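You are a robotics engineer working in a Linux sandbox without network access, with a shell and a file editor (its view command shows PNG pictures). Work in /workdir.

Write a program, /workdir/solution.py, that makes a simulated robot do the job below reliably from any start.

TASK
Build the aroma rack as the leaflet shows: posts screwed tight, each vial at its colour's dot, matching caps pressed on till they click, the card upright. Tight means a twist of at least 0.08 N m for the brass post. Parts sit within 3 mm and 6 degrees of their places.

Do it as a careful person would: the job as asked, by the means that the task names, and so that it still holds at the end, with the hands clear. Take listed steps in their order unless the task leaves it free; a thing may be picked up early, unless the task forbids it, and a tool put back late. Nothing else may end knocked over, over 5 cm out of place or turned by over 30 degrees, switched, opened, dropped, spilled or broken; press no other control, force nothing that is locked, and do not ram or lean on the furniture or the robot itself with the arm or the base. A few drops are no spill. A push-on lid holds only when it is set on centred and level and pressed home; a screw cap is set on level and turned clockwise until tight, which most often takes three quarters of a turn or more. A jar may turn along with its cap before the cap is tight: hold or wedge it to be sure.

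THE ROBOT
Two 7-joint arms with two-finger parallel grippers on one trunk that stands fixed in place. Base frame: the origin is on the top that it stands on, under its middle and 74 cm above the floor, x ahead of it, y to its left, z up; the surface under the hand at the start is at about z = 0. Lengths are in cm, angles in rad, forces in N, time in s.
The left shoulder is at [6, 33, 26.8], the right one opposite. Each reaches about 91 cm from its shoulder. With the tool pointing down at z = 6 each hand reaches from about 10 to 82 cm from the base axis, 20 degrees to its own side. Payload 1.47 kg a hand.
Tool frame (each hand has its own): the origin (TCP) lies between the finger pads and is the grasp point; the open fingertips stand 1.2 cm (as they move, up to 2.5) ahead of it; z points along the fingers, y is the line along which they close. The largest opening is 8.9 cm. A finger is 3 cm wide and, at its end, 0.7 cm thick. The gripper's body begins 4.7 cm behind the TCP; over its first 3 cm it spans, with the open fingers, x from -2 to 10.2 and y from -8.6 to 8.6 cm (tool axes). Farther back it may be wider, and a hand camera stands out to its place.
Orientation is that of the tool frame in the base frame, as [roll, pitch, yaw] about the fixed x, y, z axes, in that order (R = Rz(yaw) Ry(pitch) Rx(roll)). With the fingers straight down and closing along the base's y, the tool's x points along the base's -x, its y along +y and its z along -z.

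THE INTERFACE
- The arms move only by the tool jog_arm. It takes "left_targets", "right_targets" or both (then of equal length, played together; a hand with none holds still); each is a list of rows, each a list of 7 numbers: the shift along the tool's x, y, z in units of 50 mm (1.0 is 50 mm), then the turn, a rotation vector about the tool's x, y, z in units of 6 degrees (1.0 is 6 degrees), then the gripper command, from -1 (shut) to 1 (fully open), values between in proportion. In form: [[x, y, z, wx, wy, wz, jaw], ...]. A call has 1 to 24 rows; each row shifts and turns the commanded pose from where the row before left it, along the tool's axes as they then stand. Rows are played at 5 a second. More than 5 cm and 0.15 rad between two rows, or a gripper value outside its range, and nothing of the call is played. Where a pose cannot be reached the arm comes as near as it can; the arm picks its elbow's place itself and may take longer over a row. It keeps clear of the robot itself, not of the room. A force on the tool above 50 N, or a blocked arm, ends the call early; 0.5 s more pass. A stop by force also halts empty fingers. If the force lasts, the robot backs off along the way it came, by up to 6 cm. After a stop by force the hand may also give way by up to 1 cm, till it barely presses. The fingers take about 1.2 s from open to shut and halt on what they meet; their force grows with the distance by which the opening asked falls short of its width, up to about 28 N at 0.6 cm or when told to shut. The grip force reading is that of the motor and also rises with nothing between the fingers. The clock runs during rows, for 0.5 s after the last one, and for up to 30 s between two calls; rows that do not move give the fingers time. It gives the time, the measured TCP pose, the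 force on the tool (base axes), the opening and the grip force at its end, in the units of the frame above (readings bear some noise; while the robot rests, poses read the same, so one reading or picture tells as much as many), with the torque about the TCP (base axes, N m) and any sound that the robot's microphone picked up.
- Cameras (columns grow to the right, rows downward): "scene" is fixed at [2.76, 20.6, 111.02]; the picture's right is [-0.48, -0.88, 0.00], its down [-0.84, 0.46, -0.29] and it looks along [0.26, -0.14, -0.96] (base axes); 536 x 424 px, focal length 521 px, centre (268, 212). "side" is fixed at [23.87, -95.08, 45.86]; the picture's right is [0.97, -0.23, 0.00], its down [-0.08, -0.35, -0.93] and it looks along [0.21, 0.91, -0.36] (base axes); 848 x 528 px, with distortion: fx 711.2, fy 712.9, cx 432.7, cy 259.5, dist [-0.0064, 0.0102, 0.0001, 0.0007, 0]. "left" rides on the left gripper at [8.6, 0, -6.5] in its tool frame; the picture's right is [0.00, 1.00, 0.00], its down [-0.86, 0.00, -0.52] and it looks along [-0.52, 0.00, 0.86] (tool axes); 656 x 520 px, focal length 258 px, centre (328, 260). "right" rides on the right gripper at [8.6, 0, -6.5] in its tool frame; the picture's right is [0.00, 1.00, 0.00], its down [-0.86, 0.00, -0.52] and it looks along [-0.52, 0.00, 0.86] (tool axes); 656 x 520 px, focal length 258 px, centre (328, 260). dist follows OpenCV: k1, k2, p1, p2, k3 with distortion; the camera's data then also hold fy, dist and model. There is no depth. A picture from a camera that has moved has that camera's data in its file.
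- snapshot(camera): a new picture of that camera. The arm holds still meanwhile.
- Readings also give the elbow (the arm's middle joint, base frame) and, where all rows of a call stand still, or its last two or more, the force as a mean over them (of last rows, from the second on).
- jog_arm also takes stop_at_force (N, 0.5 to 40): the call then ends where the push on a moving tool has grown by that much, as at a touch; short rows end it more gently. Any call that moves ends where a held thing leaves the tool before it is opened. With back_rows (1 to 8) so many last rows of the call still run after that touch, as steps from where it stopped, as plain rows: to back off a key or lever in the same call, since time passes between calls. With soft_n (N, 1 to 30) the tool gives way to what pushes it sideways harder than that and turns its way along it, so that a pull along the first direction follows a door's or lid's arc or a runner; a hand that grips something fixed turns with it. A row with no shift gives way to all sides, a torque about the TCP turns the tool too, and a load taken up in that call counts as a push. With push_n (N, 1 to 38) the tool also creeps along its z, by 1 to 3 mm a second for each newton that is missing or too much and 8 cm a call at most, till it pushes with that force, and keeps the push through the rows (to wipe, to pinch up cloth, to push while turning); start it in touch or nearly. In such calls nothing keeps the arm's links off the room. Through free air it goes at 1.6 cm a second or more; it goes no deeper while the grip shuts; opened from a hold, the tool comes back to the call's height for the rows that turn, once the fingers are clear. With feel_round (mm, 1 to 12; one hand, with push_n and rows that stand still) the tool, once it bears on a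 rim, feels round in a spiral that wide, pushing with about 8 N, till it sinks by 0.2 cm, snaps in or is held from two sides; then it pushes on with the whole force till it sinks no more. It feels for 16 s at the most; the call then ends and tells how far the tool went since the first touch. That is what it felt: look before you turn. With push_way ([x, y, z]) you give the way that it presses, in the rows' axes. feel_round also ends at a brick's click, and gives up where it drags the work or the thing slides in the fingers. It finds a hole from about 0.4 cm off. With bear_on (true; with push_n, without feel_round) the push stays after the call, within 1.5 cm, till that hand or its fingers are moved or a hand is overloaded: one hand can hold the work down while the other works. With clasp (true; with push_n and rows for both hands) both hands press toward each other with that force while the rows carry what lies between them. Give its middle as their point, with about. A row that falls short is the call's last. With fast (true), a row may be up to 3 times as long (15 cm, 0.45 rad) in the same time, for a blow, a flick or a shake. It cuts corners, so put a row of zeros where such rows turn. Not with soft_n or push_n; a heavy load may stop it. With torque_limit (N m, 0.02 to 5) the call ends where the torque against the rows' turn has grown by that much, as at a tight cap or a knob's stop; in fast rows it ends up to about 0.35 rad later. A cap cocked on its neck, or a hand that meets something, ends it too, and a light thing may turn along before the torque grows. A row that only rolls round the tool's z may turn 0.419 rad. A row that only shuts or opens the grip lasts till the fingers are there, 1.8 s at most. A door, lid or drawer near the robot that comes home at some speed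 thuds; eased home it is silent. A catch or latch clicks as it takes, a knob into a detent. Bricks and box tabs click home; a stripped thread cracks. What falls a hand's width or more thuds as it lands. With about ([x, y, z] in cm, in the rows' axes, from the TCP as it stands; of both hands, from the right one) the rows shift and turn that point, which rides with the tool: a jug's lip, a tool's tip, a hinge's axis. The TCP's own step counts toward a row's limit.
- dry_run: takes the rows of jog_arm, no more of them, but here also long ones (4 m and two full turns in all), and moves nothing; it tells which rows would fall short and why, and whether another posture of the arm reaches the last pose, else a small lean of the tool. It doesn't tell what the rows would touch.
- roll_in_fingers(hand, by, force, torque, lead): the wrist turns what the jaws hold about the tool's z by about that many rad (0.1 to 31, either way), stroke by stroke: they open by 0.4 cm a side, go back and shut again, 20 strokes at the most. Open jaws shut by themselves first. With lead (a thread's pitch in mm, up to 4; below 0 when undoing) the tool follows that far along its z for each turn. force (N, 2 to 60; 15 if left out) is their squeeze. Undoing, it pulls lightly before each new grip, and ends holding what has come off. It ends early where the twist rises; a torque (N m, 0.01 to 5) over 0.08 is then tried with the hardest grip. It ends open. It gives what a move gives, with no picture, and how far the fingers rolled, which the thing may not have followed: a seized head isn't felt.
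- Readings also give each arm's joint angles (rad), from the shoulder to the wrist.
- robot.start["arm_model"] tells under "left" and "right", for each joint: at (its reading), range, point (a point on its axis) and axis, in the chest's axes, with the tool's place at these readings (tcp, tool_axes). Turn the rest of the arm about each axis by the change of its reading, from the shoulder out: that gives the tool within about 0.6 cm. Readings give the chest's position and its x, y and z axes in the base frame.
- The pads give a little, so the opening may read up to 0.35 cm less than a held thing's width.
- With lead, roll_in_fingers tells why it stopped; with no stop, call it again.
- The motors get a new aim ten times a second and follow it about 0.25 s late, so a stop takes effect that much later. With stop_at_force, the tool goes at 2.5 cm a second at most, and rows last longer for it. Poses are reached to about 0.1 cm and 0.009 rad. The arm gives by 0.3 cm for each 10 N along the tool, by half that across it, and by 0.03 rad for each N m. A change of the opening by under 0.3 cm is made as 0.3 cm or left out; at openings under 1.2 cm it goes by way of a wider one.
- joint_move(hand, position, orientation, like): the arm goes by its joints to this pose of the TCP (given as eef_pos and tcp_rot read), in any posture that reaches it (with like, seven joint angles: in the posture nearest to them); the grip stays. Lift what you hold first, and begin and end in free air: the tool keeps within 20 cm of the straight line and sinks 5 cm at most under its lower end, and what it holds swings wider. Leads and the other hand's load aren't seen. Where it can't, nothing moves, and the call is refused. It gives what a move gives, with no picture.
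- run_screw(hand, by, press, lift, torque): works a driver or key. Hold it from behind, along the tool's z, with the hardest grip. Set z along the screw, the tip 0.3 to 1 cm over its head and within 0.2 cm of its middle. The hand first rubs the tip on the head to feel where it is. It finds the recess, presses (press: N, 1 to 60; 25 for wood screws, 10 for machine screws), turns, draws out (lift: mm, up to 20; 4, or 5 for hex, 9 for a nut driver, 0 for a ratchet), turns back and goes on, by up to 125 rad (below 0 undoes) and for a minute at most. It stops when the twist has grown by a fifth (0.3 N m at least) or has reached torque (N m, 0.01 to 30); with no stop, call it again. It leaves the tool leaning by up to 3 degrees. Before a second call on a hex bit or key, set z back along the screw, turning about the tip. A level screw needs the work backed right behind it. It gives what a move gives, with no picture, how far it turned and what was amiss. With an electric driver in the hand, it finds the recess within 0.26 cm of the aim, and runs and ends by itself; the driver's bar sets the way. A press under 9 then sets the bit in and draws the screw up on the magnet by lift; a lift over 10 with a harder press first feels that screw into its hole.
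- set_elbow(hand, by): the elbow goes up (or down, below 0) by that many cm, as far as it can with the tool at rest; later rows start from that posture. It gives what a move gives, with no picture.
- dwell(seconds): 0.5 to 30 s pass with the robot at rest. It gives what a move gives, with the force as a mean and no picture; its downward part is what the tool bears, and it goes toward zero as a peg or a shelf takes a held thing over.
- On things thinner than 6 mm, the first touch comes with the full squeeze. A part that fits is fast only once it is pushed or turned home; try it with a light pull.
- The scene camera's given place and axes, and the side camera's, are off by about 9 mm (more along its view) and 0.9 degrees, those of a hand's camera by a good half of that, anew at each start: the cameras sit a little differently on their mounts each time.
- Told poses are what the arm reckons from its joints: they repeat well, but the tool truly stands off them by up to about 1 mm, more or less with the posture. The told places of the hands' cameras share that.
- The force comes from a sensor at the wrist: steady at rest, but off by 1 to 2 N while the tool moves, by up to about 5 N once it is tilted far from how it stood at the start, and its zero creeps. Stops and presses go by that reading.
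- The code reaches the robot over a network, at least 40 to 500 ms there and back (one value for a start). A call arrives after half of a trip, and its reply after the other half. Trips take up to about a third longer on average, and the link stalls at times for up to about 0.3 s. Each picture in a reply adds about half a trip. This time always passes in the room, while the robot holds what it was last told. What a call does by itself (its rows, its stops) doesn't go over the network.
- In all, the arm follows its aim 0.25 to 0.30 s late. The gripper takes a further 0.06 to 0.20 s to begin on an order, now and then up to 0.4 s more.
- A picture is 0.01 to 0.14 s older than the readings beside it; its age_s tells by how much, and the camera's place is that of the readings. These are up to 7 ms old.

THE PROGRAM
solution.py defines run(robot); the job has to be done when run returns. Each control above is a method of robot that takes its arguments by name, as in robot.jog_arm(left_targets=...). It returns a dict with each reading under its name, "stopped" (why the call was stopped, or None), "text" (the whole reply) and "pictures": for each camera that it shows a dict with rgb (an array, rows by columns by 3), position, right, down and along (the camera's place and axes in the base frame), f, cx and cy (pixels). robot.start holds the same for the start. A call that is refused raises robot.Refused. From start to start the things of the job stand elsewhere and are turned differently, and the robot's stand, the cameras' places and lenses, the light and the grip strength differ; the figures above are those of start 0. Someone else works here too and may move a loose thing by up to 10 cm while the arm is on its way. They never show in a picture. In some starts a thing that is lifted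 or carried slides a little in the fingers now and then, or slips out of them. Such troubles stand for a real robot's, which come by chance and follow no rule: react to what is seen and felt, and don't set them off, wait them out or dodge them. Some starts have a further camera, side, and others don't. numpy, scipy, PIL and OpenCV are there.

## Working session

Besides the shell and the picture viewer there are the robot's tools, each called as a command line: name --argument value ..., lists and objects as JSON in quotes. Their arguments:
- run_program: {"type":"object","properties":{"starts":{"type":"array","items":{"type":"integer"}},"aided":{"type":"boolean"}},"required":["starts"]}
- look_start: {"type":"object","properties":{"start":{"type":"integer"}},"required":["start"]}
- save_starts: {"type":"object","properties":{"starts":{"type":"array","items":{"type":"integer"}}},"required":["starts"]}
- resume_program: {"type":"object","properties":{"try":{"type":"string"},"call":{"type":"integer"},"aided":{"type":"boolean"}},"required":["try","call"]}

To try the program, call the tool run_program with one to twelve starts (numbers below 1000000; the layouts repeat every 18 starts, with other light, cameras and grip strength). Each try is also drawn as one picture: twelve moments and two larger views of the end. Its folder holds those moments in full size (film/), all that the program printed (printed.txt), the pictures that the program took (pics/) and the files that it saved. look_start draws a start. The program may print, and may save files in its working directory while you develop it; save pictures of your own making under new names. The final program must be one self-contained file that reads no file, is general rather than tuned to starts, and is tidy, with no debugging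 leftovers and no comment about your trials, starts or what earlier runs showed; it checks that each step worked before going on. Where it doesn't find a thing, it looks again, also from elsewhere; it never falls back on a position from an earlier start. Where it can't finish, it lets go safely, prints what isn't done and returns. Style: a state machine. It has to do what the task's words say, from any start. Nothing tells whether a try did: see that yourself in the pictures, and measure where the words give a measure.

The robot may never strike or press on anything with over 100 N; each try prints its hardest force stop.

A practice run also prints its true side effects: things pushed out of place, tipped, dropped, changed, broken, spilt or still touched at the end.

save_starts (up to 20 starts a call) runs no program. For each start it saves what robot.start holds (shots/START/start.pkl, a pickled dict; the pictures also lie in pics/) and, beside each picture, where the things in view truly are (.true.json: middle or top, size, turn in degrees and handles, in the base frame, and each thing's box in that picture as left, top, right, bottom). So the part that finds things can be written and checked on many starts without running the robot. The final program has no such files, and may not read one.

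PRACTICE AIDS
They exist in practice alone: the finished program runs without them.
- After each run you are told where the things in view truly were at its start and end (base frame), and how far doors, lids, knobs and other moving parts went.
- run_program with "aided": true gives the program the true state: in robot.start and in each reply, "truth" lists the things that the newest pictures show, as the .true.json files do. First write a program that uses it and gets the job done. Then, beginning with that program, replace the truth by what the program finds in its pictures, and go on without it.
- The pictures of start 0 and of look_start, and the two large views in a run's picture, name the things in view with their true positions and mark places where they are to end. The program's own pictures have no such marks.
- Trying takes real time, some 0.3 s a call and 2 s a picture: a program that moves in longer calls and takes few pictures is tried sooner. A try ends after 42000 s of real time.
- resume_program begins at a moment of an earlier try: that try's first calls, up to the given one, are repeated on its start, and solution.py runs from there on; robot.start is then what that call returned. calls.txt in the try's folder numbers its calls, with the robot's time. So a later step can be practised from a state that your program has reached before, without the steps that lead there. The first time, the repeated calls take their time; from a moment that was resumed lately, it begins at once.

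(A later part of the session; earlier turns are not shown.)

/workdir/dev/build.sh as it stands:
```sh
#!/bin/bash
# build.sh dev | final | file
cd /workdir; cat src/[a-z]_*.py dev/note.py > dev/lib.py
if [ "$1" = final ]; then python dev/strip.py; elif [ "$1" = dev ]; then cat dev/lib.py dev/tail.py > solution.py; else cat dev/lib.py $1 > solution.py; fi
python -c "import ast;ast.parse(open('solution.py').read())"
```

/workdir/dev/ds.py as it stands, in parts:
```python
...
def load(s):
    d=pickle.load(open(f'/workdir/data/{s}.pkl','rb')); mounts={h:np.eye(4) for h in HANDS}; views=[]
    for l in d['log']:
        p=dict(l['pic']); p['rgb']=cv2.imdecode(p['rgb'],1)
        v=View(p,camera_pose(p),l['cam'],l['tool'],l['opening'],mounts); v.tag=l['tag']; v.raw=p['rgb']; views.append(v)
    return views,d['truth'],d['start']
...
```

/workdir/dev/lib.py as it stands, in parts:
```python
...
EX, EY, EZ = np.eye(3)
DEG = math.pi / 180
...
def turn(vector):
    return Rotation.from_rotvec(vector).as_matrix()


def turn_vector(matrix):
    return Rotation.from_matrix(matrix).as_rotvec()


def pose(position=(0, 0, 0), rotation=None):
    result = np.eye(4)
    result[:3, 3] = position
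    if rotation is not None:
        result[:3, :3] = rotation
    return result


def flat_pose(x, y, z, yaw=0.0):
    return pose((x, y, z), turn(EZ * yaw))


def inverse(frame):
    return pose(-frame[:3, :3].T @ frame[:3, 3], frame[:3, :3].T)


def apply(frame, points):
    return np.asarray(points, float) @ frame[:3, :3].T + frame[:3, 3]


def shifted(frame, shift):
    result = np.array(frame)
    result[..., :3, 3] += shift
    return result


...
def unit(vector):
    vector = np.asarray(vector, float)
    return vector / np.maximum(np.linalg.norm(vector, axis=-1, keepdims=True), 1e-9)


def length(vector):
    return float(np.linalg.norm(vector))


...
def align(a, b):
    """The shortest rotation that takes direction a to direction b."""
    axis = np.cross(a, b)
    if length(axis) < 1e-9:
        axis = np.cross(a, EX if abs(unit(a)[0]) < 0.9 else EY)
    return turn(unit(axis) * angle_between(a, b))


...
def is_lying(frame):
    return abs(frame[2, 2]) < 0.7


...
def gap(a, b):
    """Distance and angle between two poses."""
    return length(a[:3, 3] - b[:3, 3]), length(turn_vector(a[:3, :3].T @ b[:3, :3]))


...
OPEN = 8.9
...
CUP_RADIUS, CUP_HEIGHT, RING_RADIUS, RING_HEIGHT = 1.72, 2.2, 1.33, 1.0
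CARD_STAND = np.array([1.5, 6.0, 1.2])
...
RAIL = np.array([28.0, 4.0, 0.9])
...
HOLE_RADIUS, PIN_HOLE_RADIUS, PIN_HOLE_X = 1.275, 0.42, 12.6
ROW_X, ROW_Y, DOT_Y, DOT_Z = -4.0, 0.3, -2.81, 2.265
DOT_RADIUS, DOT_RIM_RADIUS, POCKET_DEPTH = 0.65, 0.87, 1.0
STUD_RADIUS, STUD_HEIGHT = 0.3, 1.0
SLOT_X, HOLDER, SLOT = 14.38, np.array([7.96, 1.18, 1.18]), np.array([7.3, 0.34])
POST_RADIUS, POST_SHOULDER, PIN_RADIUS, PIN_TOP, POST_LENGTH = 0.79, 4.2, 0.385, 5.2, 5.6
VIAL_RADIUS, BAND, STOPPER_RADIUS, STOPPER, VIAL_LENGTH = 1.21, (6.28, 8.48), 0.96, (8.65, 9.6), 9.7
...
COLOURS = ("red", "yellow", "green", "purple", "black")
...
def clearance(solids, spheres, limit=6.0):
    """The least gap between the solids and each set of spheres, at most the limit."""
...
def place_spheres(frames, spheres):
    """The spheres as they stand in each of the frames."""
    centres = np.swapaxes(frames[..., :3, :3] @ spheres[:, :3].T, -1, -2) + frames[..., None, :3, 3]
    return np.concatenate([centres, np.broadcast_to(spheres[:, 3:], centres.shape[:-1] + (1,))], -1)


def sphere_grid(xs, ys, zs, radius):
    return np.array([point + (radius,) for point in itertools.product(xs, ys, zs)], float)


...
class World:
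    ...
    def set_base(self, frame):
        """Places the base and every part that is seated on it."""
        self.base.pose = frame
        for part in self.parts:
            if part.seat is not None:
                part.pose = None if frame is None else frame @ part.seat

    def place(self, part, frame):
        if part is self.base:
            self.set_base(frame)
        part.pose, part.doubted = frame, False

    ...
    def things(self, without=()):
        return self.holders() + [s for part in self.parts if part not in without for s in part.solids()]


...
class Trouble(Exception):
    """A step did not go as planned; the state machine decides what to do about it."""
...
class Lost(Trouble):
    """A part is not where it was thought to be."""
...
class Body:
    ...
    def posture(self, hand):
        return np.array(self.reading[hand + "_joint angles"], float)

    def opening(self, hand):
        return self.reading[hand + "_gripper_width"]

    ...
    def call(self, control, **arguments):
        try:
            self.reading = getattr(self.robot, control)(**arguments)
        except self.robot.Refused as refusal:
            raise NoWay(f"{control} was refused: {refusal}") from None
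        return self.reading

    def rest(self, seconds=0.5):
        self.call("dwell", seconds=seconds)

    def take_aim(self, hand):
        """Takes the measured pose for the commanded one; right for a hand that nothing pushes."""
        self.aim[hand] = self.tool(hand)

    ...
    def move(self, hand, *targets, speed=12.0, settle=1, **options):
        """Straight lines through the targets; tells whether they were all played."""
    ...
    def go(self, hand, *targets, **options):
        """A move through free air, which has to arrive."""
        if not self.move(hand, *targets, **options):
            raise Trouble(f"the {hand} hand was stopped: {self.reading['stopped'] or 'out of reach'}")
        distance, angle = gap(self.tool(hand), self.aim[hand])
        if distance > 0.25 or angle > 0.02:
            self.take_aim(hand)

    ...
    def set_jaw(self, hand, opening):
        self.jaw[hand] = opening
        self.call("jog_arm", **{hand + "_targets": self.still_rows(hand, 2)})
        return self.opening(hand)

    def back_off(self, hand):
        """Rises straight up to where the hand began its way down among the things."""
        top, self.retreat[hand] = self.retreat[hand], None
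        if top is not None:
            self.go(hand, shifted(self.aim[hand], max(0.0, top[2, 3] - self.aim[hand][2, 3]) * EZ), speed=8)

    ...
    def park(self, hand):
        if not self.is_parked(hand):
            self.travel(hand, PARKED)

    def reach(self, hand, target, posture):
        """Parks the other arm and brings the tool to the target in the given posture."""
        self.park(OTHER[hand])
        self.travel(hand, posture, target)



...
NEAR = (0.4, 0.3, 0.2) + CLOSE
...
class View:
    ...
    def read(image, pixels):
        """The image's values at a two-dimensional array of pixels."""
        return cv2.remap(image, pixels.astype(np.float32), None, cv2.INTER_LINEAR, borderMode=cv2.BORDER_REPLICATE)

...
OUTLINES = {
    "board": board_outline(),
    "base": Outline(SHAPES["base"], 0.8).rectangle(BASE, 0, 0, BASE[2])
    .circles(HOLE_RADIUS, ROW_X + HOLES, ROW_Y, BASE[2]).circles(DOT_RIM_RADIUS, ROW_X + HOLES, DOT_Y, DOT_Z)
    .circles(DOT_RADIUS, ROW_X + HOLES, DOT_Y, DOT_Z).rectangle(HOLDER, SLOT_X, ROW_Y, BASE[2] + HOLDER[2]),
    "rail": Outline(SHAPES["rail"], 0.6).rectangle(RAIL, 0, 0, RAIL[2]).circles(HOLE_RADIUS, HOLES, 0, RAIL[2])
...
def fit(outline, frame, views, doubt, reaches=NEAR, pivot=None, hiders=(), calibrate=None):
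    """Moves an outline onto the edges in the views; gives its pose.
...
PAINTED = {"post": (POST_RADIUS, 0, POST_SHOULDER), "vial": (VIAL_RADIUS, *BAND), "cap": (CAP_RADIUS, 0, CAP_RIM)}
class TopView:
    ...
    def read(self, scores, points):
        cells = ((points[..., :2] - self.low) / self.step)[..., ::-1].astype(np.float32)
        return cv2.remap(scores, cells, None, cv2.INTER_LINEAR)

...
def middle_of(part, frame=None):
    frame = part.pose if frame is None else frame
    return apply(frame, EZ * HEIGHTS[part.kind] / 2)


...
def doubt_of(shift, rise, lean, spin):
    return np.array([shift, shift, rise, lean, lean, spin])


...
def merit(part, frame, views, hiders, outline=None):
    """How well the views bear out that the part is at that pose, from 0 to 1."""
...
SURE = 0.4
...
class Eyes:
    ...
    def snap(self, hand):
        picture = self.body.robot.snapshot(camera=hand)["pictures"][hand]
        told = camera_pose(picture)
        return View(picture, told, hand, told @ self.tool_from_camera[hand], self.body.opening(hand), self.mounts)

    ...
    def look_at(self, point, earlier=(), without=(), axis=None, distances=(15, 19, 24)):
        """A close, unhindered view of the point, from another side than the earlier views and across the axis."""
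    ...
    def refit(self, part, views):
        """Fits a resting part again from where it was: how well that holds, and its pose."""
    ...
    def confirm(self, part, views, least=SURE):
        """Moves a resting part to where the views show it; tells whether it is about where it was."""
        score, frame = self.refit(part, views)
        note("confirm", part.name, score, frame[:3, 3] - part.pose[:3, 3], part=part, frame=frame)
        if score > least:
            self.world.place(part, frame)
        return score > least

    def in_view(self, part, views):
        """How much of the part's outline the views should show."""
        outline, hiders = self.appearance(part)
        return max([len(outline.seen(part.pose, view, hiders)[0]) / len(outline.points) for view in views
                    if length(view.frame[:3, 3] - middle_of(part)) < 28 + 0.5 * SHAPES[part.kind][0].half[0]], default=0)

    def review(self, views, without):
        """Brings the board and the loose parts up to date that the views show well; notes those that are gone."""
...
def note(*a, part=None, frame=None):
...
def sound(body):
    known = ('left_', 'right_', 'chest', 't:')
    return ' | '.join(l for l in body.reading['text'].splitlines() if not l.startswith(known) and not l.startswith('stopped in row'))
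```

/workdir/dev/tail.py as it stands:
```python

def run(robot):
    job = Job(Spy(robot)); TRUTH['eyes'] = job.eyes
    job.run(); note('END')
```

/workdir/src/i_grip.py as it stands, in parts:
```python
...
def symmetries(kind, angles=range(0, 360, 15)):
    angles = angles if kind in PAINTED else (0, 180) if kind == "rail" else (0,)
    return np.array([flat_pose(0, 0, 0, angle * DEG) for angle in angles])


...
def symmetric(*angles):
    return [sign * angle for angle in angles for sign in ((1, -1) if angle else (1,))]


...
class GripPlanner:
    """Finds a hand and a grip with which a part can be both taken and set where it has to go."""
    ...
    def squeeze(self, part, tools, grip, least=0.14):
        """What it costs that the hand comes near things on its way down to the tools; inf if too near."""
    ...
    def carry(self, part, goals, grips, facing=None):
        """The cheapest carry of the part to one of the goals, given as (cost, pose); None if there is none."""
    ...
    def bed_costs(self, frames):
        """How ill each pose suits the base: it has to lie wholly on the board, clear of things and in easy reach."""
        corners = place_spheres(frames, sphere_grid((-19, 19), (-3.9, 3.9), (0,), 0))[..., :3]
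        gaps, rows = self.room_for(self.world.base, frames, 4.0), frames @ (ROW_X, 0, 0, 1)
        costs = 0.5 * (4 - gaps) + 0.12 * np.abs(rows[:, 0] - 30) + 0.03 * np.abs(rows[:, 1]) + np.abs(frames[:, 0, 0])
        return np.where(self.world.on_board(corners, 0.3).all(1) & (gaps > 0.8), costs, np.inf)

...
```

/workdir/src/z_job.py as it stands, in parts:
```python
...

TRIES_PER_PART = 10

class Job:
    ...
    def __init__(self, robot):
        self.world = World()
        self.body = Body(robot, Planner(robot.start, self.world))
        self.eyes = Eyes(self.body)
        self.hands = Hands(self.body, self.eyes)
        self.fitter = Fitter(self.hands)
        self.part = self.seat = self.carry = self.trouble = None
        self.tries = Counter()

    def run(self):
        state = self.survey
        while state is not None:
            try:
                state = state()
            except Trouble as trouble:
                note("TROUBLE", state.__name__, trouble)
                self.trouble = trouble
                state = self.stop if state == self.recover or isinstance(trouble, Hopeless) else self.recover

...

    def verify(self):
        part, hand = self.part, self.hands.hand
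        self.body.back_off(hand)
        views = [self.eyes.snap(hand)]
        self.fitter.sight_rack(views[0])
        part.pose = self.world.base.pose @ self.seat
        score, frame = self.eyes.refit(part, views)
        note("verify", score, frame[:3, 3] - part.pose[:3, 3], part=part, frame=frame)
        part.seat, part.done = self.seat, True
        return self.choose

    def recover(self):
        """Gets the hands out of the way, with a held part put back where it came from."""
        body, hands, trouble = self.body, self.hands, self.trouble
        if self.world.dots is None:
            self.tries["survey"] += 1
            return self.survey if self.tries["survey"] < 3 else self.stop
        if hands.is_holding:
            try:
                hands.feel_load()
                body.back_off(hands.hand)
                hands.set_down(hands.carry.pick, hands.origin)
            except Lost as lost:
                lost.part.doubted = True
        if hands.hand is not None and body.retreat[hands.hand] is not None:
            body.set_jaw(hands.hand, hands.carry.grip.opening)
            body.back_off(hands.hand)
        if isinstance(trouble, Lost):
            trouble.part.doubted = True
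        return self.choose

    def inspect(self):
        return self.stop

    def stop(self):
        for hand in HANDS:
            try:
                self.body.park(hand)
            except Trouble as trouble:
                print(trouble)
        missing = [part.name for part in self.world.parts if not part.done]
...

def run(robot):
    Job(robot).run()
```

```bash
cd /workdir; cat > src/j_hands.py <<'E'


# ---------------------------------------------------------------------------------------------
# Taking and setting down
# ---------------------------------------------------------------------------------------------

TOUCH = 5.0
# How far a held part may have moved: as the fingers shut, while they hold it, and once it has slid.
# The axes are those of the finger pads, with z downward.
SHUT_DOUBT = np.array([0.03, 0.03, 0.003, 0.003, 0.003, 0.003])
HELD_DOUBT = np.array([0.003, 0.003, 0.05, 0.001, 0.003, 0.001])
SLID_DOUBT = np.array([0.02, 0.003, 0.15, 0.001, 0.05, 0.001])
SLIDES = [(0.35, 0), (0.8, 0), (1.3, 0)] + [(0.2, swing * DEG) for swing in symmetric(6, 14, 24)]
# The offsets at which a part that has caught on a rim is lowered again, along and across the pads.
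FEELERS = 0.1 * np.array([(0, 0), (1, 0), (-1, 0), (0, 1), (0, -1), (2, 0), (-2, 0), (0, 2), (0, -2)])
HOLDER_DEPTHS = {"post": RING_HEIGHT, "vial": CUP_HEIGHT, "card": CARD_STAND[2]}


class Hands:
    """Takes a part, carries it and sets it down, looking and feeling at each step."""

    def __init__(self, body, eyes):
        self.body, self.eyes, self.world = body, eyes, eyes.world
        self.grips = GripPlanner(body.planner)
        self.part = self.carry = self.hand = self.origin = self.width = None

    @property
    def is_holding(self):
        return self.hand is not None and self.body.load[self.hand] is not None

    def matched(self, frame, like):
        """The part's pose, turned about its own symmetry to be nearest to the other pose."""
        if self.part.kind in PAINTED:
            return pose(frame[:3, 3], align(like[:3, 2], frame[:3, 2]) @ like[:3, :3])
        return min(frame @ symmetries(self.part.kind), key=lambda option: gap(option, like)[1])

    def tool_for(self, frame):
        return frame @ inverse(self.body.load[self.hand][1])

    def held_pose(self):
        return self.body.tool(self.hand) @ self.body.load[self.hand][1]

    def height_over(self, frame):
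        return self.held_pose()[2, 3] - frame[2, 3]

    def take(self, part, carry):
        body, eyes, hand, grip, way = self.body, self.eyes, carry.hand, carry.grip, carry.pick
        self.part, self.carry, self.hand = part, carry, hand
        self.grips.avoid.append(way.tool)
        body.reach(hand, shifted(way.tool, way.rise * EZ), way.posture)
        body.set_jaw(hand, OPEN)
        views = [eyes.snap(hand)]
        eyes.review(views, [part])
        if not eyes.confirm(part, views):
            raise Lost(part, "is not at its place")
        tool = self.matched(part.pose, way.frame) @ grip.tool
        if self.grips.squeeze(part, tool[None], grip, 0.04)[0] == np.inf:
            raise Trouble(f"the {part.name} needs another grip")
        body.jaw[hand] = grip.opening
        body.go(hand, shifted(tool, way.rise * EZ), speed=6, settle=5)
        body.retreat[hand] = body.aim[hand]
        if not body.move(hand, tool, stop_at_force=TOUCH):
            note("touched", body.tool(hand)[:3, 3] - tool[:3, 3], sound(body))
            if not body.reading["stopped"] or gap(body.tool(hand), tool)[0] > 0.25:
                raise Lost(part, "could not be reached")
            body.go(hand, shifted(body.aim[hand], 0.08 * EZ))
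        views.append(eyes.snap(hand))
        if eyes.refit(part, views[-1:])[0] < SURE / 3 or not eyes.confirm(part, views, SURE / 2):
            raise Lost(part, "has left its place")
        self.origin = self.matched(part.pose, way.frame)
        aside = (self.origin @ grip.tool - body.tool(hand))[:3, 3] * (1, 1, 0)
        if length(aside) > 0.05:
            body.go(hand, shifted(body.aim[hand], aside), stop_at_force=TOUCH)
        self.width = body.set_jaw(hand, 0.0)
        note("grip", self.width, body.reading[hand + "_grip_force"], body.force(hand))
        if not -min(0.45, grip.width / 2) < self.width - grip.width < 0.25:
            raise Lost(part, "is not between the fingers")
        body.load[hand] = part, inverse(body.tool(hand)) @ self.origin
        self.check_load(SHUT_DOUBT)
        body.go(hand, shifted(body.aim[hand], 2.5 * EZ), speed=4, settle=0)
        body.back_off(hand)
        self.check_load()
        self.grips.avoid.pop()

    def feel_load(self):
        if self.body.opening(self.hand) < self.width - min(0.4, self.width / 2):
            self.part.last, self.part.pose = middle_of(self.part, self.held_pose()), None
            self.body.load[self.hand] = None
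            raise Lost(self.part, "has slipped out of the fingers")

    def check_load(self, doubt=HELD_DOUBT):
        """Makes sure that the part is still held, and finds how it sits in the fingers; gives the view."""
        self.feel_load()
        part, in_hand = self.body.load[self.hand]
        view, hiders = self.eyes.snap(self.hand), self.world.things([part])
        across = view.tool[:3, 1]
        along = unit(np.cross(EZ, across))
        pinch = pose(apply(view.tool, 1.5 * EZ), np.column_stack([along, across, np.cross(along, across)]))

        def fitted(slide, swing, leeway):
            start = pinch @ pose(slide * EZ, turn(swing * EY)) @ inverse(pinch) @ view.tool @ in_hand
            frame = fit(OUTLINES[part.kind], start, [view], leeway, NEAR, pinch, hiders)
            return merit(part, frame, [view], hiders), frame

        score, frame = fitted(0, 0, doubt)
        if score < 0.55:
            best = max((fitted(*slide, SLID_DOUBT) for slide in SLIDES), key=lambda option: option[0])
            score, frame = best if best[0] > score + 0.18 else (score, frame)
        found = inverse(view.tool) @ frame
        note("in hand", score, found[:3, 3] - in_hand[:3, 3],
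             turn_vector(found[:3, :3] @ in_hand[:3, :3].T) / DEG, self.body.opening(self.hand), part=part, frame=frame)
        self.body.load[self.hand], part.pose = (part, found), frame
        return view

    def bring(self, way):
        """Carries the part to the top of the way down and gives a view from there."""
        body, hand = self.body, self.hand
        body.reach(hand, shifted(way.tool, way.rise * EZ), way.posture)
        body.rest()
        body.retreat[hand] = body.aim[hand]
        return self.check_load()

    def lower(self, frame, entry, home):
        """Lowers the part from over a rim that is entry above the pose until it bears less than home above it."""
        body, hand = self.body, self.hand
        across = unit(body.tool(hand)[:3, 1] * (1, 1, 0))
        for x, y in FEELERS if entry else FEELERS[:1]:
            goal = shifted(self.tool_for(frame), x * np.cross(EZ, across) + y * across)
            if body.move(hand, shifted(goal, (entry + 0.5) * EZ), speed=3, stop_at_force=TOUCH):
                body.move(hand, shifted(goal, -0.6 * EZ), speed=1.5, stop_at_force=TOUCH)
            self.feel_load()
            note("lowered", (x, y), body.tool(hand)[:3, 3] - goal[:3, 3], body.force(hand), sound(body))
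            if self.height_over(frame) > home:
                self.check_load()
            if self.height_over(frame) < home:
                return
            body.go(hand, shifted(body.aim[hand], max(0.3, entry + 0.6 - self.height_over(frame)) * EZ), speed=3)
        raise Trouble(f"the {self.part.name} does not go down to its place")

    def release(self, frame):
        self.body.set_jaw(self.hand, self.carry.grip.opening)
        self.body.load[self.hand] = None
        self.body.take_aim(self.hand)
        self.world.place(self.part, frame)

    def set_down(self, way, frame, entry=0.0):
        """Carries the held part to a free place, lowers it until it bears and lets go."""
        hand, part = self.hand, self.part
        self.eyes.review([self.bring(way)], [part])
        self.lower(frame, entry, 0.8)
        self.release(frame)
        self.body.back_off(hand)
        if not self.eyes.confirm(part, [self.eyes.snap(hand)], SURE / 2):
            raise Lost(part, "did not stay where it was set")

    def put_back(self):
        """Sets the held part down where it was taken from."""
        self.feel_load()
        entry = 0.0 if is_lying(self.origin) else HOLDER_DEPTHS.get(self.part.kind, 0.0)
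        self.set_down(self.carry.pick, self.origin, entry)

    def put_aside(self):
        """Lowers the held part where the hand is until it bears on something, and lets go."""
        body, hand = self.body, self.hand
        body.retreat[hand] = body.aim[hand]
        body.move(hand, shifted(body.aim[hand], -self.held_pose()[2, 3] * EZ), stop_at_force=TOUCH)
        self.release(self.held_pose())
        self.part.doubted = True

    def withdraw(self):
        """Opens an empty hand that is down among the things and lifts it clear."""
        if self.hand is not None and self.body.retreat[self.hand] is not None:
            self.body.set_jaw(self.hand, self.carry.grip.opening)
            self.body.back_off(self.hand)
E
cat > src/k_fit.py <<'E'


# ---------------------------------------------------------------------------------------------
# Fitting parts to the rack
# ---------------------------------------------------------------------------------------------

# How far above its seat a part first meets the rack, and how far above it may come to rest.
ENTRY = {"post": STUD_HEIGHT, "rail": POST_LENGTH - POST_SHOULDER, "vial": POCKET_DEPTH + POST_SHOULDER + RAIL[2],
         "cap": 1.6, "card": HOLDER[2]}
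HOME = {"post": 0.62, "rail": 0.25, "vial": 0.3, "cap": 0.9, "card": 0.3}
TIGHT, THREAD = 0.12, 1.0


class Fitter:
    """Lowers a held part into its seat on the rack and fastens it there."""

    def __init__(self, hands):
        self.hands, self.body, self.eyes, self.world = hands, hands.body, hands.eyes, hands.world

    def sight(self, seat, view):
        """Where the view shows the seat to be; a cap's seat goes with its vial, which has some play."""
        world, eyes, part = self.world, self.eyes, self.hands.part
        if eyes.in_view(world.base, [view]) > 0.12 and not eyes.confirm(world.base, [view], SURE / 2):
            raise Lost(world.base, "is not at its place")
        frame = world.base.pose @ seat
        if part.kind == "cap":
            score, vial = eyes.refit(world.vials[COLOURS.index(part.colour)], [view])
            aside = (apply(vial, STOPPER[1] * EZ) - frame[:3, 3]) * (1, 1, 0)
            note("vial top", score, aside, part=world.vials[COLOURS.index(part.colour)], frame=vial)
            frame = shifted(frame, aside) if score > SURE and length(aside) < 0.35 else frame
        return self.hands.matched(frame, self.hands.carry.place.frame)

    def insert(self, seat):
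        hands, kind = self.hands, self.hands.part.kind
        frame = self.sight(seat, hands.bring(hands.carry.place))
        over = ENTRY[kind] + (2.0 if kind == "cap" else 0.9)
        self.body.go(hands.hand, shifted(hands.tool_for(frame), over * EZ), stop_at_force=TOUCH)
        hands.lower(self.sight(seat, hands.check_load()), ENTRY[kind], HOME[kind])

    def screw(self, seat):
        """Turns the post down its stud; tells whether it came to bear the torque."""
        body, hand = self.body, self.hands.hand
        start, wrist, tight = body.tool(hand), body.posture(hand)[6], False
        self.world.place(self.hands.part, self.world.base.pose @ seat)
        body.load[hand] = None
        for _ in range(4):
            reply = body.call("roll_in_fingers", hand=hand, by=20.0, force=15, torque=TIGHT, lead=THREAD)
            note("roll", sound(body), self.body.tool(hand)[:3, 3] - start[:3, 3], body.posture(hand))
            tight = "torque" in (reply["stopped"] or "")
            if tight:
                break
        body.take_aim(hand)
        self.hands.release(self.world.base.pose @ seat)
        back = (wrist - body.posture(hand)[6]) * body.planner.arms[hand].wrist_sense
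        body.go(hand, *[body.aim[hand] @ flat_pose(0, 0, 0, back * step / 4) for step in (1, 2, 3, 4)])
        return tight

    def press(self, seat):
        """Presses the cap down, harder each time; tells whether it clicked."""
        body, hand = self.body, self.hands.hand
        for force in (10, 20, 30, 40):
            body.move(hand, shifted(body.aim[hand], -2.4 * EZ), speed=0.8, stop_at_force=force)
            note("press", force, self.hands.height_over(self.world.base.pose @ seat), body.force(hand), sound(body))
            if "click" in body.reading["text"]:
                return True
        return False

    def measure(self, part, seat, views):
        """Fits a part that should be in its seat, free to stand higher: how well that holds, and its pose."""
        frame, hiders = self.world.base.pose @ seat, self.world.things([part])
        fits = [fit(OUTLINES[part.kind], shifted(frame, rise * EZ), views, doubt_of(0.03, 0.2, 0.004, 0.003), hiders=hiders)
                for rise in (0.0, 0.5, 1.0)]
        merits = [merit(part, found, views, hiders) - 0.08 * (found[2, 3] - frame[2, 3]) for found in fits]
        return max(merits), fits[int(np.argmax(merits))]
E
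python - <<'E'
s=open('src/z_job.py').read()
a=s.index("    def verify(self):"); b=s.index("def run(robot):")
s=s[:a]+'''    def verify(self):
        """Looks whether the part has stayed in its seat, now that the fingers are off it."""
        part, hand = self.part, self.hands.hand
        self.body.back_off(hand)
        views = [self.eyes.snap(hand)]
        seated = self.fitter.sight(self.seat, views[0])
        score, frame = self.fitter.measure(part, self.seat, views)
        note("verify", score, frame[:3, 3] - seated[:3, 3], part=part, frame=frame)
        part.seat, part.done = self.seat, True
        self.world.set_base(self.world.base.pose)
        return self.choose

    def recover(self):
        """Gets the hand out of the way, with a held part put back where it came from."""
        if self.world.dots is None:
            self.tries["survey"] += 1
            return self.survey if self.tries["survey"] < 3 else self.stop
        if isinstance(self.trouble, Lost):
            self.trouble.part.doubted = True
        self.tries["recover"] += 1
        if self.tries["recover"] > RECOVERIES:
            return self.stop
        if self.hands.is_holding:
            return self.put_aside if self.failed == self.put_back else self.put_back
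        self.hands.withdraw()
        return self.choose

    def put_back(self):
        self.hands.put_back()
        return self.choose

    def put_aside(self):
        self.hands.put_aside()
        self.hands.withdraw()
        return self.choose

    def inspect(self):
        """Looks the finished rack over from both sides."""
        world, views = self.world, []
        for x in (-10, 6):
            views += self.eyes.look_at(apply(world.base.pose, (x, 0, 9)), views, world.parts, distances=(19, 24))
        self.eyes.confirm(world.base, views)
        for part in world.parts[1:]:
            score, frame = self.fitter.measure(part, part.seat, views)
            note("inspect", part.name, self.eyes.in_view(part, views), score, frame[:3, 3] - part.pose[:3, 3], part=part, frame=frame)
        return self.stop

    def stop(self):
        """Lets go of what is held, takes the hands clear and tells what is not done."""
        hands = self.hands
        steps = [lambda: hands.is_holding and hands.put_back(), lambda: hands.is_holding and hands.put_aside(),
                 hands.withdraw, lambda: self.body.park("left"), lambda: self.body.park("right")]
        for step in steps:
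            try:
                step()
            except Trouble as trouble:
                print(f"While stopping: {trouble}.")
        missing = [part.name for part in self.world.parts if not part.done]
        print(f"Not done ({self.trouble}): {', '.join(missing)}." if missing else "The aroma rack is built.")


'''+s[b:]
s=s.replace("TRIES_PER_PART = 10","TRIES_PER_PART, RECOVERIES = 10, 30")
s=s.replace("self.part = self.seat = self.carry = self.trouble = None","self.part = self.seat = self.carry = self.trouble = self.failed = None")
s=s.replace('''                self.trouble = trouble
                state = self.stop if state == self.recover or isinstance(trouble, Hopeless) else self.recover''','''                self.trouble, self.failed = trouble, state
                state = self.stop if isinstance(trouble, Hopeless) else self.recover''')
open('src/z_job.py','w').write(s)
s=open('src/i_grip.py').read()
s=s.replace('''        costs = 0.5 * (4 - gaps) +''','''        swept = place_spheres(frames, sphere_grid((ROW_X - PIN_HOLE_X, ROW_X + PIN_HOLE_X), (ROW_Y,), (9.5,), 5.5))
        gaps = np.minimum(gaps, 4 * clearance(self.world.things([self.world.base]) + self.world.frame, swept, 1.0))
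        costs = 0.5 * (4 - gaps) +''')
open('src/i_grip.py','w').write(s)
E
dev/build.sh dev
```

```text
(no output)
```

run_program --starts '[0,15]' --aided true

```text
start 0: the program ran to its end; ended at 1411 s after 632 calls; force stops 0; side effects: none; picture: runs/019_start0/film.png
truly, at the start (base frame, cm): aroma rack base middle [22.7, 6.3, 2.6], turned 86.0 degrees; holed rail middle [43.6, 14.7, 1.4], turned 56.0 degrees; cherry vial middle [32.0, 32.9, 5.8], turned -91.0 degrees; lemon vial middle [29.2, 39.9, 5.8], turned -91.0 degrees; mint vial middle [39.0, 32.7, 5.8], turned -91.0 degrees; violet vial middle [22.2, 40.1, 5.8], turned -91.0 degrees; pepper vial middle [36.2, 39.8, 5.8], turned -91.0 degrees; key card middle [43.0, -20.3, 5.4], turned -91.0 degrees; brass post middle [19.1, 32.6, 1.7], turned 119.0 degrees; brass post middle [23.6, -17.0, 3.7], turned -91.0 degrees; red vial cap middle [26.2, -29.2, 1.8], turned 84.0 degrees; yellow vial cap middle [31.0, -19.2, 1.8], turned 133.0 degrees; green vial cap middle [35.4, -26.7, 1.8], turned -6.0 degrees; purple vial cap middle [40.0, -14.9, 1.8], turned 88.0 degrees; black vial cap middle [23.0, -22.4, 1.8], turned 154.0 degrees; beige work board middle [34.1, 7.8, 1.6], turned -91.0 degrees
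truly, at the end (base frame, cm): aroma rack base middle [26.2, 8.2, 2.6], turned 89.0 degrees; holed rail middle [25.9, 4.2, 7.8], turned 89.0 degrees; cherry vial middle [25.8, -4.5, 7.0], turned 56.0 degrees; lemon vial middle [25.8, -0.1, 7.0], turned 100.0 degrees; mint vial middle [25.9, 4.2, 7.0], turned -171.0 degrees; violet vial middle [26.0, 8.6, 7.0], turned 80.0 degrees; pepper vial middle [25.9, 13.1, 7.0], turned -34.0 degrees; key card middle [26.4, 22.5, 7.6], turned 89.0 degrees; brass post middle [25.7, -8.4, 5.9], turned 114.0 degrees; brass post middle [26.0, 16.8, 5.9], turned 19.0 degrees; red vial cap middle [25.8, -4.5, 11.6], turned -53.0 degrees; yellow vial cap middle [25.8, -0.1, 11.6], turned 161.0 degrees; green vial cap middle [25.9, 4.2, 11.6], turned -77.0 degrees; purple vial cap middle [26.0, 8.6, 11.6], turned -119.0 degrees; black vial cap middle [25.9, 13.1, 11.6], turned 45.0 degrees
0.3
[616 1380s p177] in hand 0.65 [ 0.01 -0.01 -0.01] [ 0.04  0.06 -0.07] 0.23 | err [-0.04 -0.02  0.02] tilt 0 est 0.2 true in hand [-0.05 -0.05  4.55]
[616 1380s p177] confirm base 0.50 [-0.03 -0.05 -0.  ] | err [-0.02 -0.   -0.58] tilt 0 est 0.3
[618 1384s p177] lowered (np.float64(0.0), np.float64(0.0)) [0.06 0.03 1.03] [-0.6 -1.   0.5] left joints allow a turn about the tool's z of: [2.967, -5.061] 
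[619 1384s p178] in hand 0.55 [-0.    0.   -0.01] [-0.02 -0.01 -0.04] 0.23 | err [-0.03 -0.01  0.01] tilt 1 est 0.3 true in hand [-0.05 -0.02  4.54]
[622 1390s p178] lowered (np.float64(0.1), np.float64(0.0)) [0.04 0.02 0.  ] [-0.7 -1.   1.5] left joints allow a turn about the tool's z of: [2.967, -5.061] 
[625 1394s p179] confirm base 0.73 [ 0.01  0.02 -0.  ] | err [-0.01  0.01 -0.58] tilt 0 est 0.3
[625 1394s p179] verify 0.43 [-0.04 -0.   -0.02] | err [-0.4   0.09  0.02] tilt 5 est 0.3
[631 1404s p181] confirm base 0.73 [-0.01  0.04 -0.  ] | err [-0.01  0.05 -0.58] tilt 0 est 0.4
[631 1404s p181] inspect post 1 0.20 0.24 [-0.02 -0.    0.54] | err [-0.04  0.05  0.53] tilt 0 est 0.3
[631 1404s p181] inspect post 2 0.27 0.43 [ 0.01 -0.01  0.17] | err [0.04 0.04 0.2 ] tilt 0 est 0.4
[631 1404s p181] inspect rail 0.66 0.76 [ 0.04 -0.04  0.02] | err [ 0.    0.01 -0.02] tilt 0 est 0.4
[631 1404s p181] inspect red vial 0.08 0.21 [-0.02 -0.02  0.6 ] | err [-0.1  -0.09  0.55] tilt 0 est 0.4
[631 1404s p181] inspect yellow vial 0.26 0.89 [ 0.    0.03 -0.05] | err [ 0.  -0.  -0.1] tilt 0 est 0.4
[631 1404s p181] inspect green vial 0.24 0.76 [ 0.02 -0.   -0.15] | err [-0.01  0.04 -0.18] tilt 0 est 0.5
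[631 1404s p181] inspect purple vial 0.23 0.69 [ 0. -0. -0.] | err [-0.07  0.05 -0.03] tilt 0 est 0.4
[631 1404s p181] inspect black vial 0.24 0.48 [-0.   -0.01 -0.25] | err [ 0.08 -0.07 -0.28] tilt 0 est 0.4
[631 1404s p181] inspect red cap 0.67 0.90 [-0.03  0.06  0.45] | err [-0.06  0.    0.17] tilt 0 est 0.3
[631 1404s p181] inspect yellow cap 0.99 0.52 [-0.    0.04  0.32] | err [ 0.03 -0.01  0.05] tilt 0 est 0.5
[631 1404s p181] inspect green cap 0.99 0.74 [ 0.03 -0.02  0.33] | err [0.02 0.02 0.07] tilt 0 est 0.5
[631 1404s p181] inspect purple cap 0.99 0.72 [0.03 0.01 0.33] | err [-0.02  0.06  0.08] tilt 0 est 0.5
[631 1404s p181] inspect black cap 0.99 0.73 [-0.08  0.05  0.34] | err [ 0.03 -0.01  0.09] tilt 0 est 0.3
[631 1404s p181] inspect card 0.52 0.44 [ 0.08  0.   -0.52] | err [-0.14  0.13 -0.48] tilt 5 est 1.1
The aroma rack is built.
[632 1410s p181] END

start 15: the program ran to its end; ended at 1095 s after 420 calls; force stops 0; side effects: none; picture: runs/019_start15/film.png
truly, at the start (base frame, cm): aroma rack base middle [21.1, 7.5, 2.6], turned 82.0 degrees; holed rail middle [47.9, 18.7, 1.4], turned -157.0 degrees; cherry vial middle [33.2, 32.2, 5.8], turned -90.0 degrees; lemon vial middle [30.2, 39.2, 5.8], turned -90.0 degrees; mint vial middle [40.2, 32.2, 5.8], turned -90.0 degrees; violet vial middle [23.2, 39.2, 5.8], turned -90.0 degrees; pepper vial middle [37.2, 39.2, 5.8], turned -90.0 degrees; key card middle [45.2, -20.8, 5.4], turned -90.0 degrees; brass post middle [18.2, 30.7, 1.4], turned -180.0 degrees; brass post middle [15.7, -13.5, 0.8], turned -34.0 degrees; red vial cap middle [30.2, -24.8, 1.8], turned -90.0 degrees; yellow vial cap middle [34.9, -19.6, 1.8], turned 56.0 degrees; green vial cap middle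 [39.6, -25.2, 1.8], turned 82.0 degrees; purple vial cap middle [41.5, -16.9, 1.8], turned 104.0 degrees; black vial cap middle [24.5, -30.0, 1.8], turned -152.0 degrees; beige work board middle [35.7, 7.2, 1.6], turned -90.0 degrees
truly, at the end (base frame, cm): aroma rack base middle [27.6, 7.1, 2.6], turned 100.0 degrees; holed rail middle [28.1, 3.1, 7.8], turned 100.0 degrees; cherry vial middle [29.6, -5.5, 7.0], turned 11.0 degrees; lemon vial middle [28.9, -1.2, 7.0], turned -5.0 degrees; mint vial middle [28.1, 3.0, 7.0], turned 103.0 degrees; violet vial middle [31.4, 35.8, 2.1], turned -99.0 degrees; pepper vial middle [37.2, 39.2, 5.8], turned -90.0 degrees; key card middle [45.2, -20.8, 5.4], turned -90.0 degrees; brass post middle [30.1, -9.3, 5.9], turned 103.0 degrees; brass post middle [25.9, 15.5, 5.9], turned -10.0 degrees; red vial cap middle [30.2, -24.8, 1.8], turned -90.0 degrees; yellow vial cap middle [34.9, -19.6, 1.8], turned 56.0 degrees; green vial cap middle [39.6, -25.2, 1.8], turned 82.0 degrees; purple vial cap middle [41.5, -16.9, 1.8], turned 104.0 degrees; black vial cap middle [24.5, -30.0, 1.8], turned -152.0 degrees
0.06  0.08  0.18] tilt 90 est 90.5
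[332 909s p98] PLAN purple vial [[-0.71 -0.71 -0.  ]
 [41.13 22.66  2.11]] right 1.55 1.50 0.05 11.04 
[338 925s p99] confirm purple vial 0.71 [-0.   -0.02 -0.01] | err [-0.06  0.09  0.18] tilt 90 est 90.3
[340 933s p99] touched [-0.05  0.07  1.88] right joints allow a turn about the tool's z of: [3.491, -2.967] 
[340 933s p99] TROUBLE take the purple vial could not be reached 
[351 953s p101] confirm purple vial 0.74 [-0. -0.  0.] | err [-0.07  0.06  0.23] tilt 90 est 91.1
[357 963s p103] confirm purple vial 0.79 [-0.    0.    0.01] | err [-0.03  0.01  0.06] tilt 90 est 89.7
[357 963s p103] PLAN purple vial [[ 0.71 -0.71  0.  ]
 [34.29 22.69  2.11]] left 1.84 1.50 0.34 11.19 
[361 972s p104] confirm purple vial 0.71 [-0.02 -0.03  0.01] | err [-0.04  0.    0.06] tilt 90 est 89.8
[363 980s p104] touched [-0.01 -0.    1.96] left joints allow a turn about the tool's z of: [1.92, -4.712] 
[363 980s p104] TROUBLE take the purple vial could not be reached 
[372 995s p106] confirm purple vial 0.76 [-0.    0.    0.01] | err [-0.04  0.01  0.05] tilt 90 est 89.6
[378 1005s p108] confirm purple vial 0.80 [-0. -0.  0.] | err [-0.06  0.03  0.19] tilt 90 est 90.9
[378 1005s p108] PLAN purple vial [[-0.71 -0.71 -0.  ]
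 [41.15 22.7   2.12]] right 2.47 2.00 0.47 11.03 
[384 1018s p109] confirm purple vial 0.70 [ 0.01 -0.05 -0.  ] | err [-0.05  0.01  0.2 ] tilt 90 est 90.8
[386 1026s p109] touched [0.01 0.06 1.71] right joints allow a turn about the tool's z of: [3.491, -3.142] 
[386 1026s p109] TROUBLE take the purple vial could not be reached 
[397 1045s p111] confirm purple vial 0.74 [-0.  0.  0.] | err [-0.15  0.07  0.2 ] tilt 90 est 90.8
[403 1055s p113] confirm purple vial 0.79 [-0.    0.01  0.02] | err [-0.11  0.    0.09] tilt 90 est 89.6
[403 1055s p113] PLAN purple vial [[-1.    0.    0.  ]
 [42.57 19.29  2.12]] left 2.69 2.00 0.69 11.18 
[407 1065s p114] confirm purple vial 0.71 [ 0.   -0.05  0.01] | err [-0.1  -0.03  0.09] tilt 90 est 89.7
[409 1073s p114] touched [0.03 0.   1.82] left joints allow a turn about the tool's z of: [2.094, -3.84] 
[409 1073s p114] TROUBLE take the purple vial could not be reached 
[418 1088s p116] confirm purple vial 0.76 [-0.  0.  0.] | err [-0.11  0.04  0.14] tilt 90 est 90.2
[418 1088s p116] TROUBLE choose the purple vial could not be fitted 
Not done (the purple vial could not be fitted): purple vial, black vial, red cap, yellow cap, green cap, purple cap, black cap, card.
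[420 1095s p116] END
```

```bash
cd /workdir; cat > dev/log.sh <<'E'
#!/bin/bash
# log.sh RUN [pattern to drop]
grep -a '^\[' /workdir/runs/$1*/printed.txt | sed -e 's/ | err/ E/; s/np.float64//g; s/\(left\|right\) joints allow a turn about the tool.s z of: [^]]*]//; s/  */ /g; s/\[ /[/g; s/the commanded pose .*//' | cut -c1-210
E
chmod +x dev/log.sh; dev/log.sh 019_start0 | grep -v 'confirm\|in hand' | head -120
```

```text
[80 144s p24] calibrated 0.83 12 [0.62 0.52 0.53 -0.13 0.12 0.37] [-0.32 -0.1 -0.12 -0.01 -0.01 0.06] E [0.03 0.06 -0.58] tilt 0 est 0.2
[80 144s p24] PLAN base [[-0. 0. 1. ]
[90 194s p26] grip 7.79 28.40 [-0.36 0.21 0.89] 
[99 207s p29] lowered ((0.0), (0.0)) [-0.06 0.03 0.02] [-0.4 -0.2 -2.2] 
[110 227s p32] PLAN post 1 [[1. 0. 0. ]
[112 230s p32] TROUBLE take joint_move was refused: it found no way there; nothing moved 
[119 242s p34] PLAN post 1 [[1. 0. 0. ]
[120 242s p34] TROUBLE take joint_move was refused: it found no way there; nothing moved 
[128 261s p36] PLAN post 1 [[1. 0. 0. ]
[135 279s p38] grip 1.55 28.00 [0.58 -0.18 0.01] 
[144 294s p41] lowered ((0.0), (0.0)) [0.02 0. 0.07] [-0.1 -0.6 0.4] 
[153 307s p44] PLAN post 1 [[-0. 0. 1. ]
[163 327s p46] grip 1.55 28.10 [-0.35 -0.14 0.13] 
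[172 343s p49] lowered ((0.0), (0.0)) [-0.03 -0.03 -0.05] [-0.3 0.5 0.7] 
[175 347s p50] PLAN post 1 seat right 0.00 0.00 0.00 6.00 
[184 367s p52] grip 1.58 28.30 [0.13 -0.23 0.34] 
[195 386s p56] lowered ((0.0), (0.0)) [-0.01 -0.04 0.67] [0.1 -0.3 -0.2] 
[199 391s p57] lowered ((0.1), (0.0)) [0.01 -0.02 0.77] [0.2 -0.6 -0.2] 
[203 396s p58] lowered ((-0.1), (0.0)) [-0.04 0.05 0.37] [-0.1 -0.6 0.8] 
[204 460s p58] roll fingers rolled: 20.001 | strokes: 7 [-0.06 -0.11 -0.22] [0.09 -0.33 0.87 2.77 0.42 0.65 2.56] 
[205 495s p58] roll fingers rolled: 4.747 | strokes: 4 | stopped: the twist at the wrist rose to the torque asked for [-0.04 -0.02 -0.28] [0.36 -0.26 0.58 2.78 0.25 0.61 0.48] 
[209 503s p59] verify 0.88 [-0.01 -0.02 0.04] E [0.02 -0.01 0.04] tilt 0 est 0.0
[209 503s p59] PLAN post 2 seat left 0.20 0.00 0.01 10.60 
[220 528s p61] grip 1.55 28.50 [-0.78 -0.35 0.24] 
[231 544s p65] lowered ((0.0), (0.0)) [0.01 0.03 0.74] [-1.2 0.6 0.3] 
[235 549s p66] lowered ((0.1), (0.0)) [0.05 0.05 0.81] [-0.7 0.6 0.2] 
[239 554s p67] lowered ((-0.1), (0.0)) [-0.05 -0.06 0.7 ] [-1.5 1.2 -0.8] 
[243 559s p68] lowered ((0.0), (0.1)) [0.02 0.02 0.76] [-0.8 -0.2 -0.3] 
[247 564s p69] lowered ((0.0), (-0.1)) [-0.04 -0.03 0.78] [-1.4 0.4 0.4] 
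[251 569s p70] lowered ((0.2), (0.0)) [0.01 0.07 0.8 ] [-1.4 0.2 0.1] 
[255 574s p71] lowered ((-0.2), (0.0)) [-0.01 -0.06 0.73] [-1.8 -0.6 0.2] 
[259 580s p72] lowered ((0.0), (0.2)) [0.1 0. 0.72] [-0.3 0.7 0.3] 
[263 585s p73] lowered ((0.0), (-0.2)) [-0.1 0.04 0.8 ] [-1.5 0. 0.6] 
[265 587s p74] TROUBLE insert the post 2 does not go down to its place 
[271 600s p75] lowered ((0.0), (0.0)) [-0.04 0.05 -0.04] [-0.8 -0.1 0.9] 
[274 604s p76] PLAN post 2 seat left 0.21 0.00 0.01 10.60 
[282 621s p78] grip 1.55 27.70 [-0.56 -0.43 0.37] 
[293 637s p82] lowered ((0.0), (0.0)) [-0. 0.05 0.68] [-0.6 -0.4 -0.7] 
[297 642s p83] lowered ((0.1), (0.0)) [0.05 -0.03 0.9 ] [-1. -0.2 0.8] 
[301 648s p84] lowered ((-0.1), (0.0)) [-0.09 -0.01 0.39] [-0.2 -0.5 1. ] 
[302 710s p84] roll fingers rolled: 18.326 | strokes: 7 [0.01 -0.01 -0.24] [1.35 -0.6 -0.81 2.95 -0.65 0.74 -3.06] 
[303 755s p84] roll fingers rolled: 6.318 | strokes: 5 | stopped: the twist at the wrist rose to the torque asked for [-0.01 -0.02 -0.43] [0.84 -0.47 -0.19 2.99 -0.14 0.61 -0.72] 
[307 760s p85] verify 0.81 [-0. 0.02 0.04] E [0.05 0.07 0.06] tilt 0 est 0.2
[307 760s p85] PLAN rail seat left 0.04 0.00 0.04 6.00 
[314 774s p87] grip 3.99 27.20 [-0.77 -0.37 0.52] 
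[325 790s p91] lowered ((0.0), (0.0)) [0.01 -0.01 0. ] [-0.7 0. 0.7] 
[328 794s p92] verify 0.91 [0.04 -0.08 0.12] E [-0.02 -0.02 0.07] tilt 0 est 0.1
[328 794s p92] PLAN red vial seat left 0.07 0.00 0.07 12.42 
[335 810s p94] grip 2.38 27.80 [-0.69 -0.25 0.52] 
[346 831s p98] lowered ((0.0), (0.0)) [-0.01 -0.03 0.06] [-0.5 0. 0.6] 
[349 835s p99] verify 0.71 [-0.02 0.02 -0.08] E [0.03 -0.01 -0.13] tilt 0 est 0.1
[349 835s p99] PLAN yellow vial seat left 0.23 0.00 0.23 12.41 
[352 843s p100] TROUBLE take the yellow vial is not at its place 
[358 851s p102] PLAN yellow vial seat left 0.23 0.00 0.23 12.41 
[365 869s p104] grip 2.38 28.20 [-0.74 -0.49 0.21] 
[376 893s p108] lowered ((0.0), (0.0)) [-0.02 0.04 -0. ] [-1. -0.2 1.1] 
[379 898s p109] verify 0.76 [-0. 0.01 -0.2 ] E [-0.02 -0.06 -0.26] tilt 0 est 0.1
[379 898s p109] PLAN green vial seat left 0.01 0.00 0.00 12.40 
[386 915s p111] grip 2.38 27.80 [-0.64 -0.49 0.43] 
[397 936s p115] lowered ((0.0), (0.0)) [0.07 -0.08 0.01] [-0.9 -0.3 0.9] 
[400 940s p116] verify 0.79 [-0. -0.01 0.01] E [-0.05 0. -0.03] tilt 0 est 0.2
[400 940s p116] PLAN purple vial seat left 0.74 0.00 0.73 6.00 
[407 956s p118] grip 2.38 27.80 [-0.8 -0.71 0.21] 
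[418 978s p122] lowered ((0.0), (0.0)) [-0.01 -0.03 -0.02] [-0.8 -0.7 0.9] 
[421 982s p123] verify 0.75 [0.02 -0.02 0.07] E [-0.03 -0.06 0.03] tilt 0 est 0.4
[421 982s p123] PLAN black vial seat left 0.02 0.00 0.00 6.00 
[428 998s p125] grip 2.38 28.00 [-0.68 -0.9 0.54] 
[439 1018s p129] lowered ((0.0), (0.0)) [0.04 -0.06 -0. ] [-0.7 -0.8 1.3] 
[442 1023s p130] verify 0.77 [0.03 -0.04 0.05] E [-0.04 -0.01 0.02] tilt 0 est 0.6
[442 1023s p130] PLAN red cap seat left 0.41 0.00 0.00 6.00 
[445 1029s p131] doubt black cap 0.00 E [-5.4 2.41 0.01] tilt 0 est 0.5
[450 1039s p132] grip 2.67 27.90 [-0.55 -0.79 0.61] 
[457 1050s p135] vial top 0.79 [-0.03 0.06 0. ] E [0.02 -0. -0.06] tilt 0 est 0.3
[459 1053s p136] vial top 0.75 [-0.05 0.04 0. ] E [0. -0.01 -0.06] tilt 0 est 0.3
[461 1058s p136] lowered ((0.0), (0.0)) [0.03 -0.01 0.43] [-0.5 -1. 1.3] 
[462 1060s p136] press 10 0.44 [-0.4 -0.7 1. ] 
[463 1062s p136] press 20 0.49 [-1.1 0.2 4.3] 
[464 1066s p136] press 30 0.27 [-1.2 -0.1 3.2] | heard: snap 
[465 1070s p136] press 40 -0.42 [-8.7 11.3 36.7] 
[465 1070s p136] the cap does not click 
[468 1074s p137] vial top 0.75 [0.08 0.1 0. ] E [0.09 0.06 -0.06] tilt 0 est 0.3
[468 1074s p137] verify 0.76 [-0.08 -0.05 0.28] E [0.04 -0. -0.1 ] tilt 0 est 0.3
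[474 1087s p139] detect black cap 0.75 [28.44 -24.76 0.91] E [0.04 0.04 0.04] tilt 0 est 0.1
[474 1087s p139] PLAN yellow cap seat right 0.40 0.00 0.01 6.00 
[484 1110s p141] grip 2.67 28.00 [0.12 -0.82 0.24] 
[492 1119s p144] vial top 0.38 [-0.02 0.14 0. ] E [0.07 0.05 -0.05] tilt 0 est 0.3
[494 1123s p145] vial top 0.50 [-0.03 0.16 0. ] E [0.05 0.03 -0.05] tilt 0 est 0.3
[496 1128s p145] lowered ((0.0), (0.0)) [-0.02 0.04 0.48] [0.2 -1.2 1.1] 
[497 1130s p145] press 10 0.48 [-0.1 -1.4 2.7] 
[498 1133s p145] press 20 0.27 [0. -1. 1.1] | heard: snap 
[499 1137s p145] press 30 -0.86 [-2.4 -5.7 23.8] 
[500 1141s p145] press 40 -2.43 [-7.1 -13.2 43.1] 
[500 1141s p145] the cap does not click 
[503 1146s p146] vial top 0.37 [0.02 0.16 0. ] E [-0.01 0.03 -0.05] tilt 0 est 0.3
[503 1146s p146] verify 0.63 [0.04 0.08 0.31] E [0.04 -0.06 0.03] tilt 0 est 0.3
[503 1146s p146] PLAN green cap seat right 0.40 0.00 0.00 11.80 
[511 1165s p148] grip 2.67 28.10 [-0.02 -0.98 0.21] 
[518 1175s p151] vial top 0.79 [0. -0.01 0. ] E [-0.03 0.02 -0.04] tilt 0 est 0.3
[520 1178s p152] vial top 0.76 [0. -0.02 0. ] E [-0.01 -0.03 -0.04] tilt 0 est 0.3
[522 1182s p152] lowered ((0.0), (0.0)) [0.04 0.09 0.45] [-0.2 -1.1 0.9] 
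[523 1185s p152] press 10 0.46 [-0.3 -1.2 1.6] 
[524 1188s p152] press 20 0.29 [-0.6 -2. 2. ] | heard: snap 
[525 1192s p152] press 30 -0.85 [-5.6 -8.2 24.6] 
[526 1196s p152] press 40 -2.48 [-9.6 -12.7 40.4] 
[526 1196s p152] the cap does not click 
[529 1201s p153] vial top 0.73 [0.13 -0.06 0. ] E [0.05 -0.05 -0.04] tilt 0 est 0.4
[529 1201s p153] verify 0.77 [-0.07 0.04 0.34] E [0.01 -0.03 0.08] tilt 0 est 0.4
[529 1201s p153] PLAN purple cap seat left 0.47 0.00 0.07 11.83 
[537 1221s p155] TROUBLE take the purple cap has left its place 
[546 1235s p157] PLAN purple cap seat right 0.47 0.00 0.07 11.83 
[554 1257s p159] grip 2.67 28.30 [0.1 -0.93 0.03] 
[561 1269s p162] vial top 0.84 [0.04 0. 0. ] E [0.02 0.03 -0.03] tilt 0 est 0.3
[563 1271s p163] vial top 0.83 [0.06 -0.01 0. ] E [0.06 -0.02 -0.03] tilt 0 est 0.2
[565 1276s p163] lowered ((0.0), (0.0)) [0. 0.06 0.44] [0.3 -1. 0.9] 
[566 1278s p163] press 10 0.45 [0.2 -0.9 0.5] 
[567 1281s p163] press 20 0.44 [-0.6 -2. 2.9] 
[568 1285s p163] press 30 -0.93 [-5.3 -8. 21.8] | heard: snap 
[569 1289s p163] press 40 -2.47 [-9.9 -13.7 39.3] 
[569 1289s p163] the cap does not click 
[572 1294s p164] vial top 0.73 [0.12 -0.05 0. ] E [0.06 -0.05 -0.03] tilt 0 est 0.3
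```

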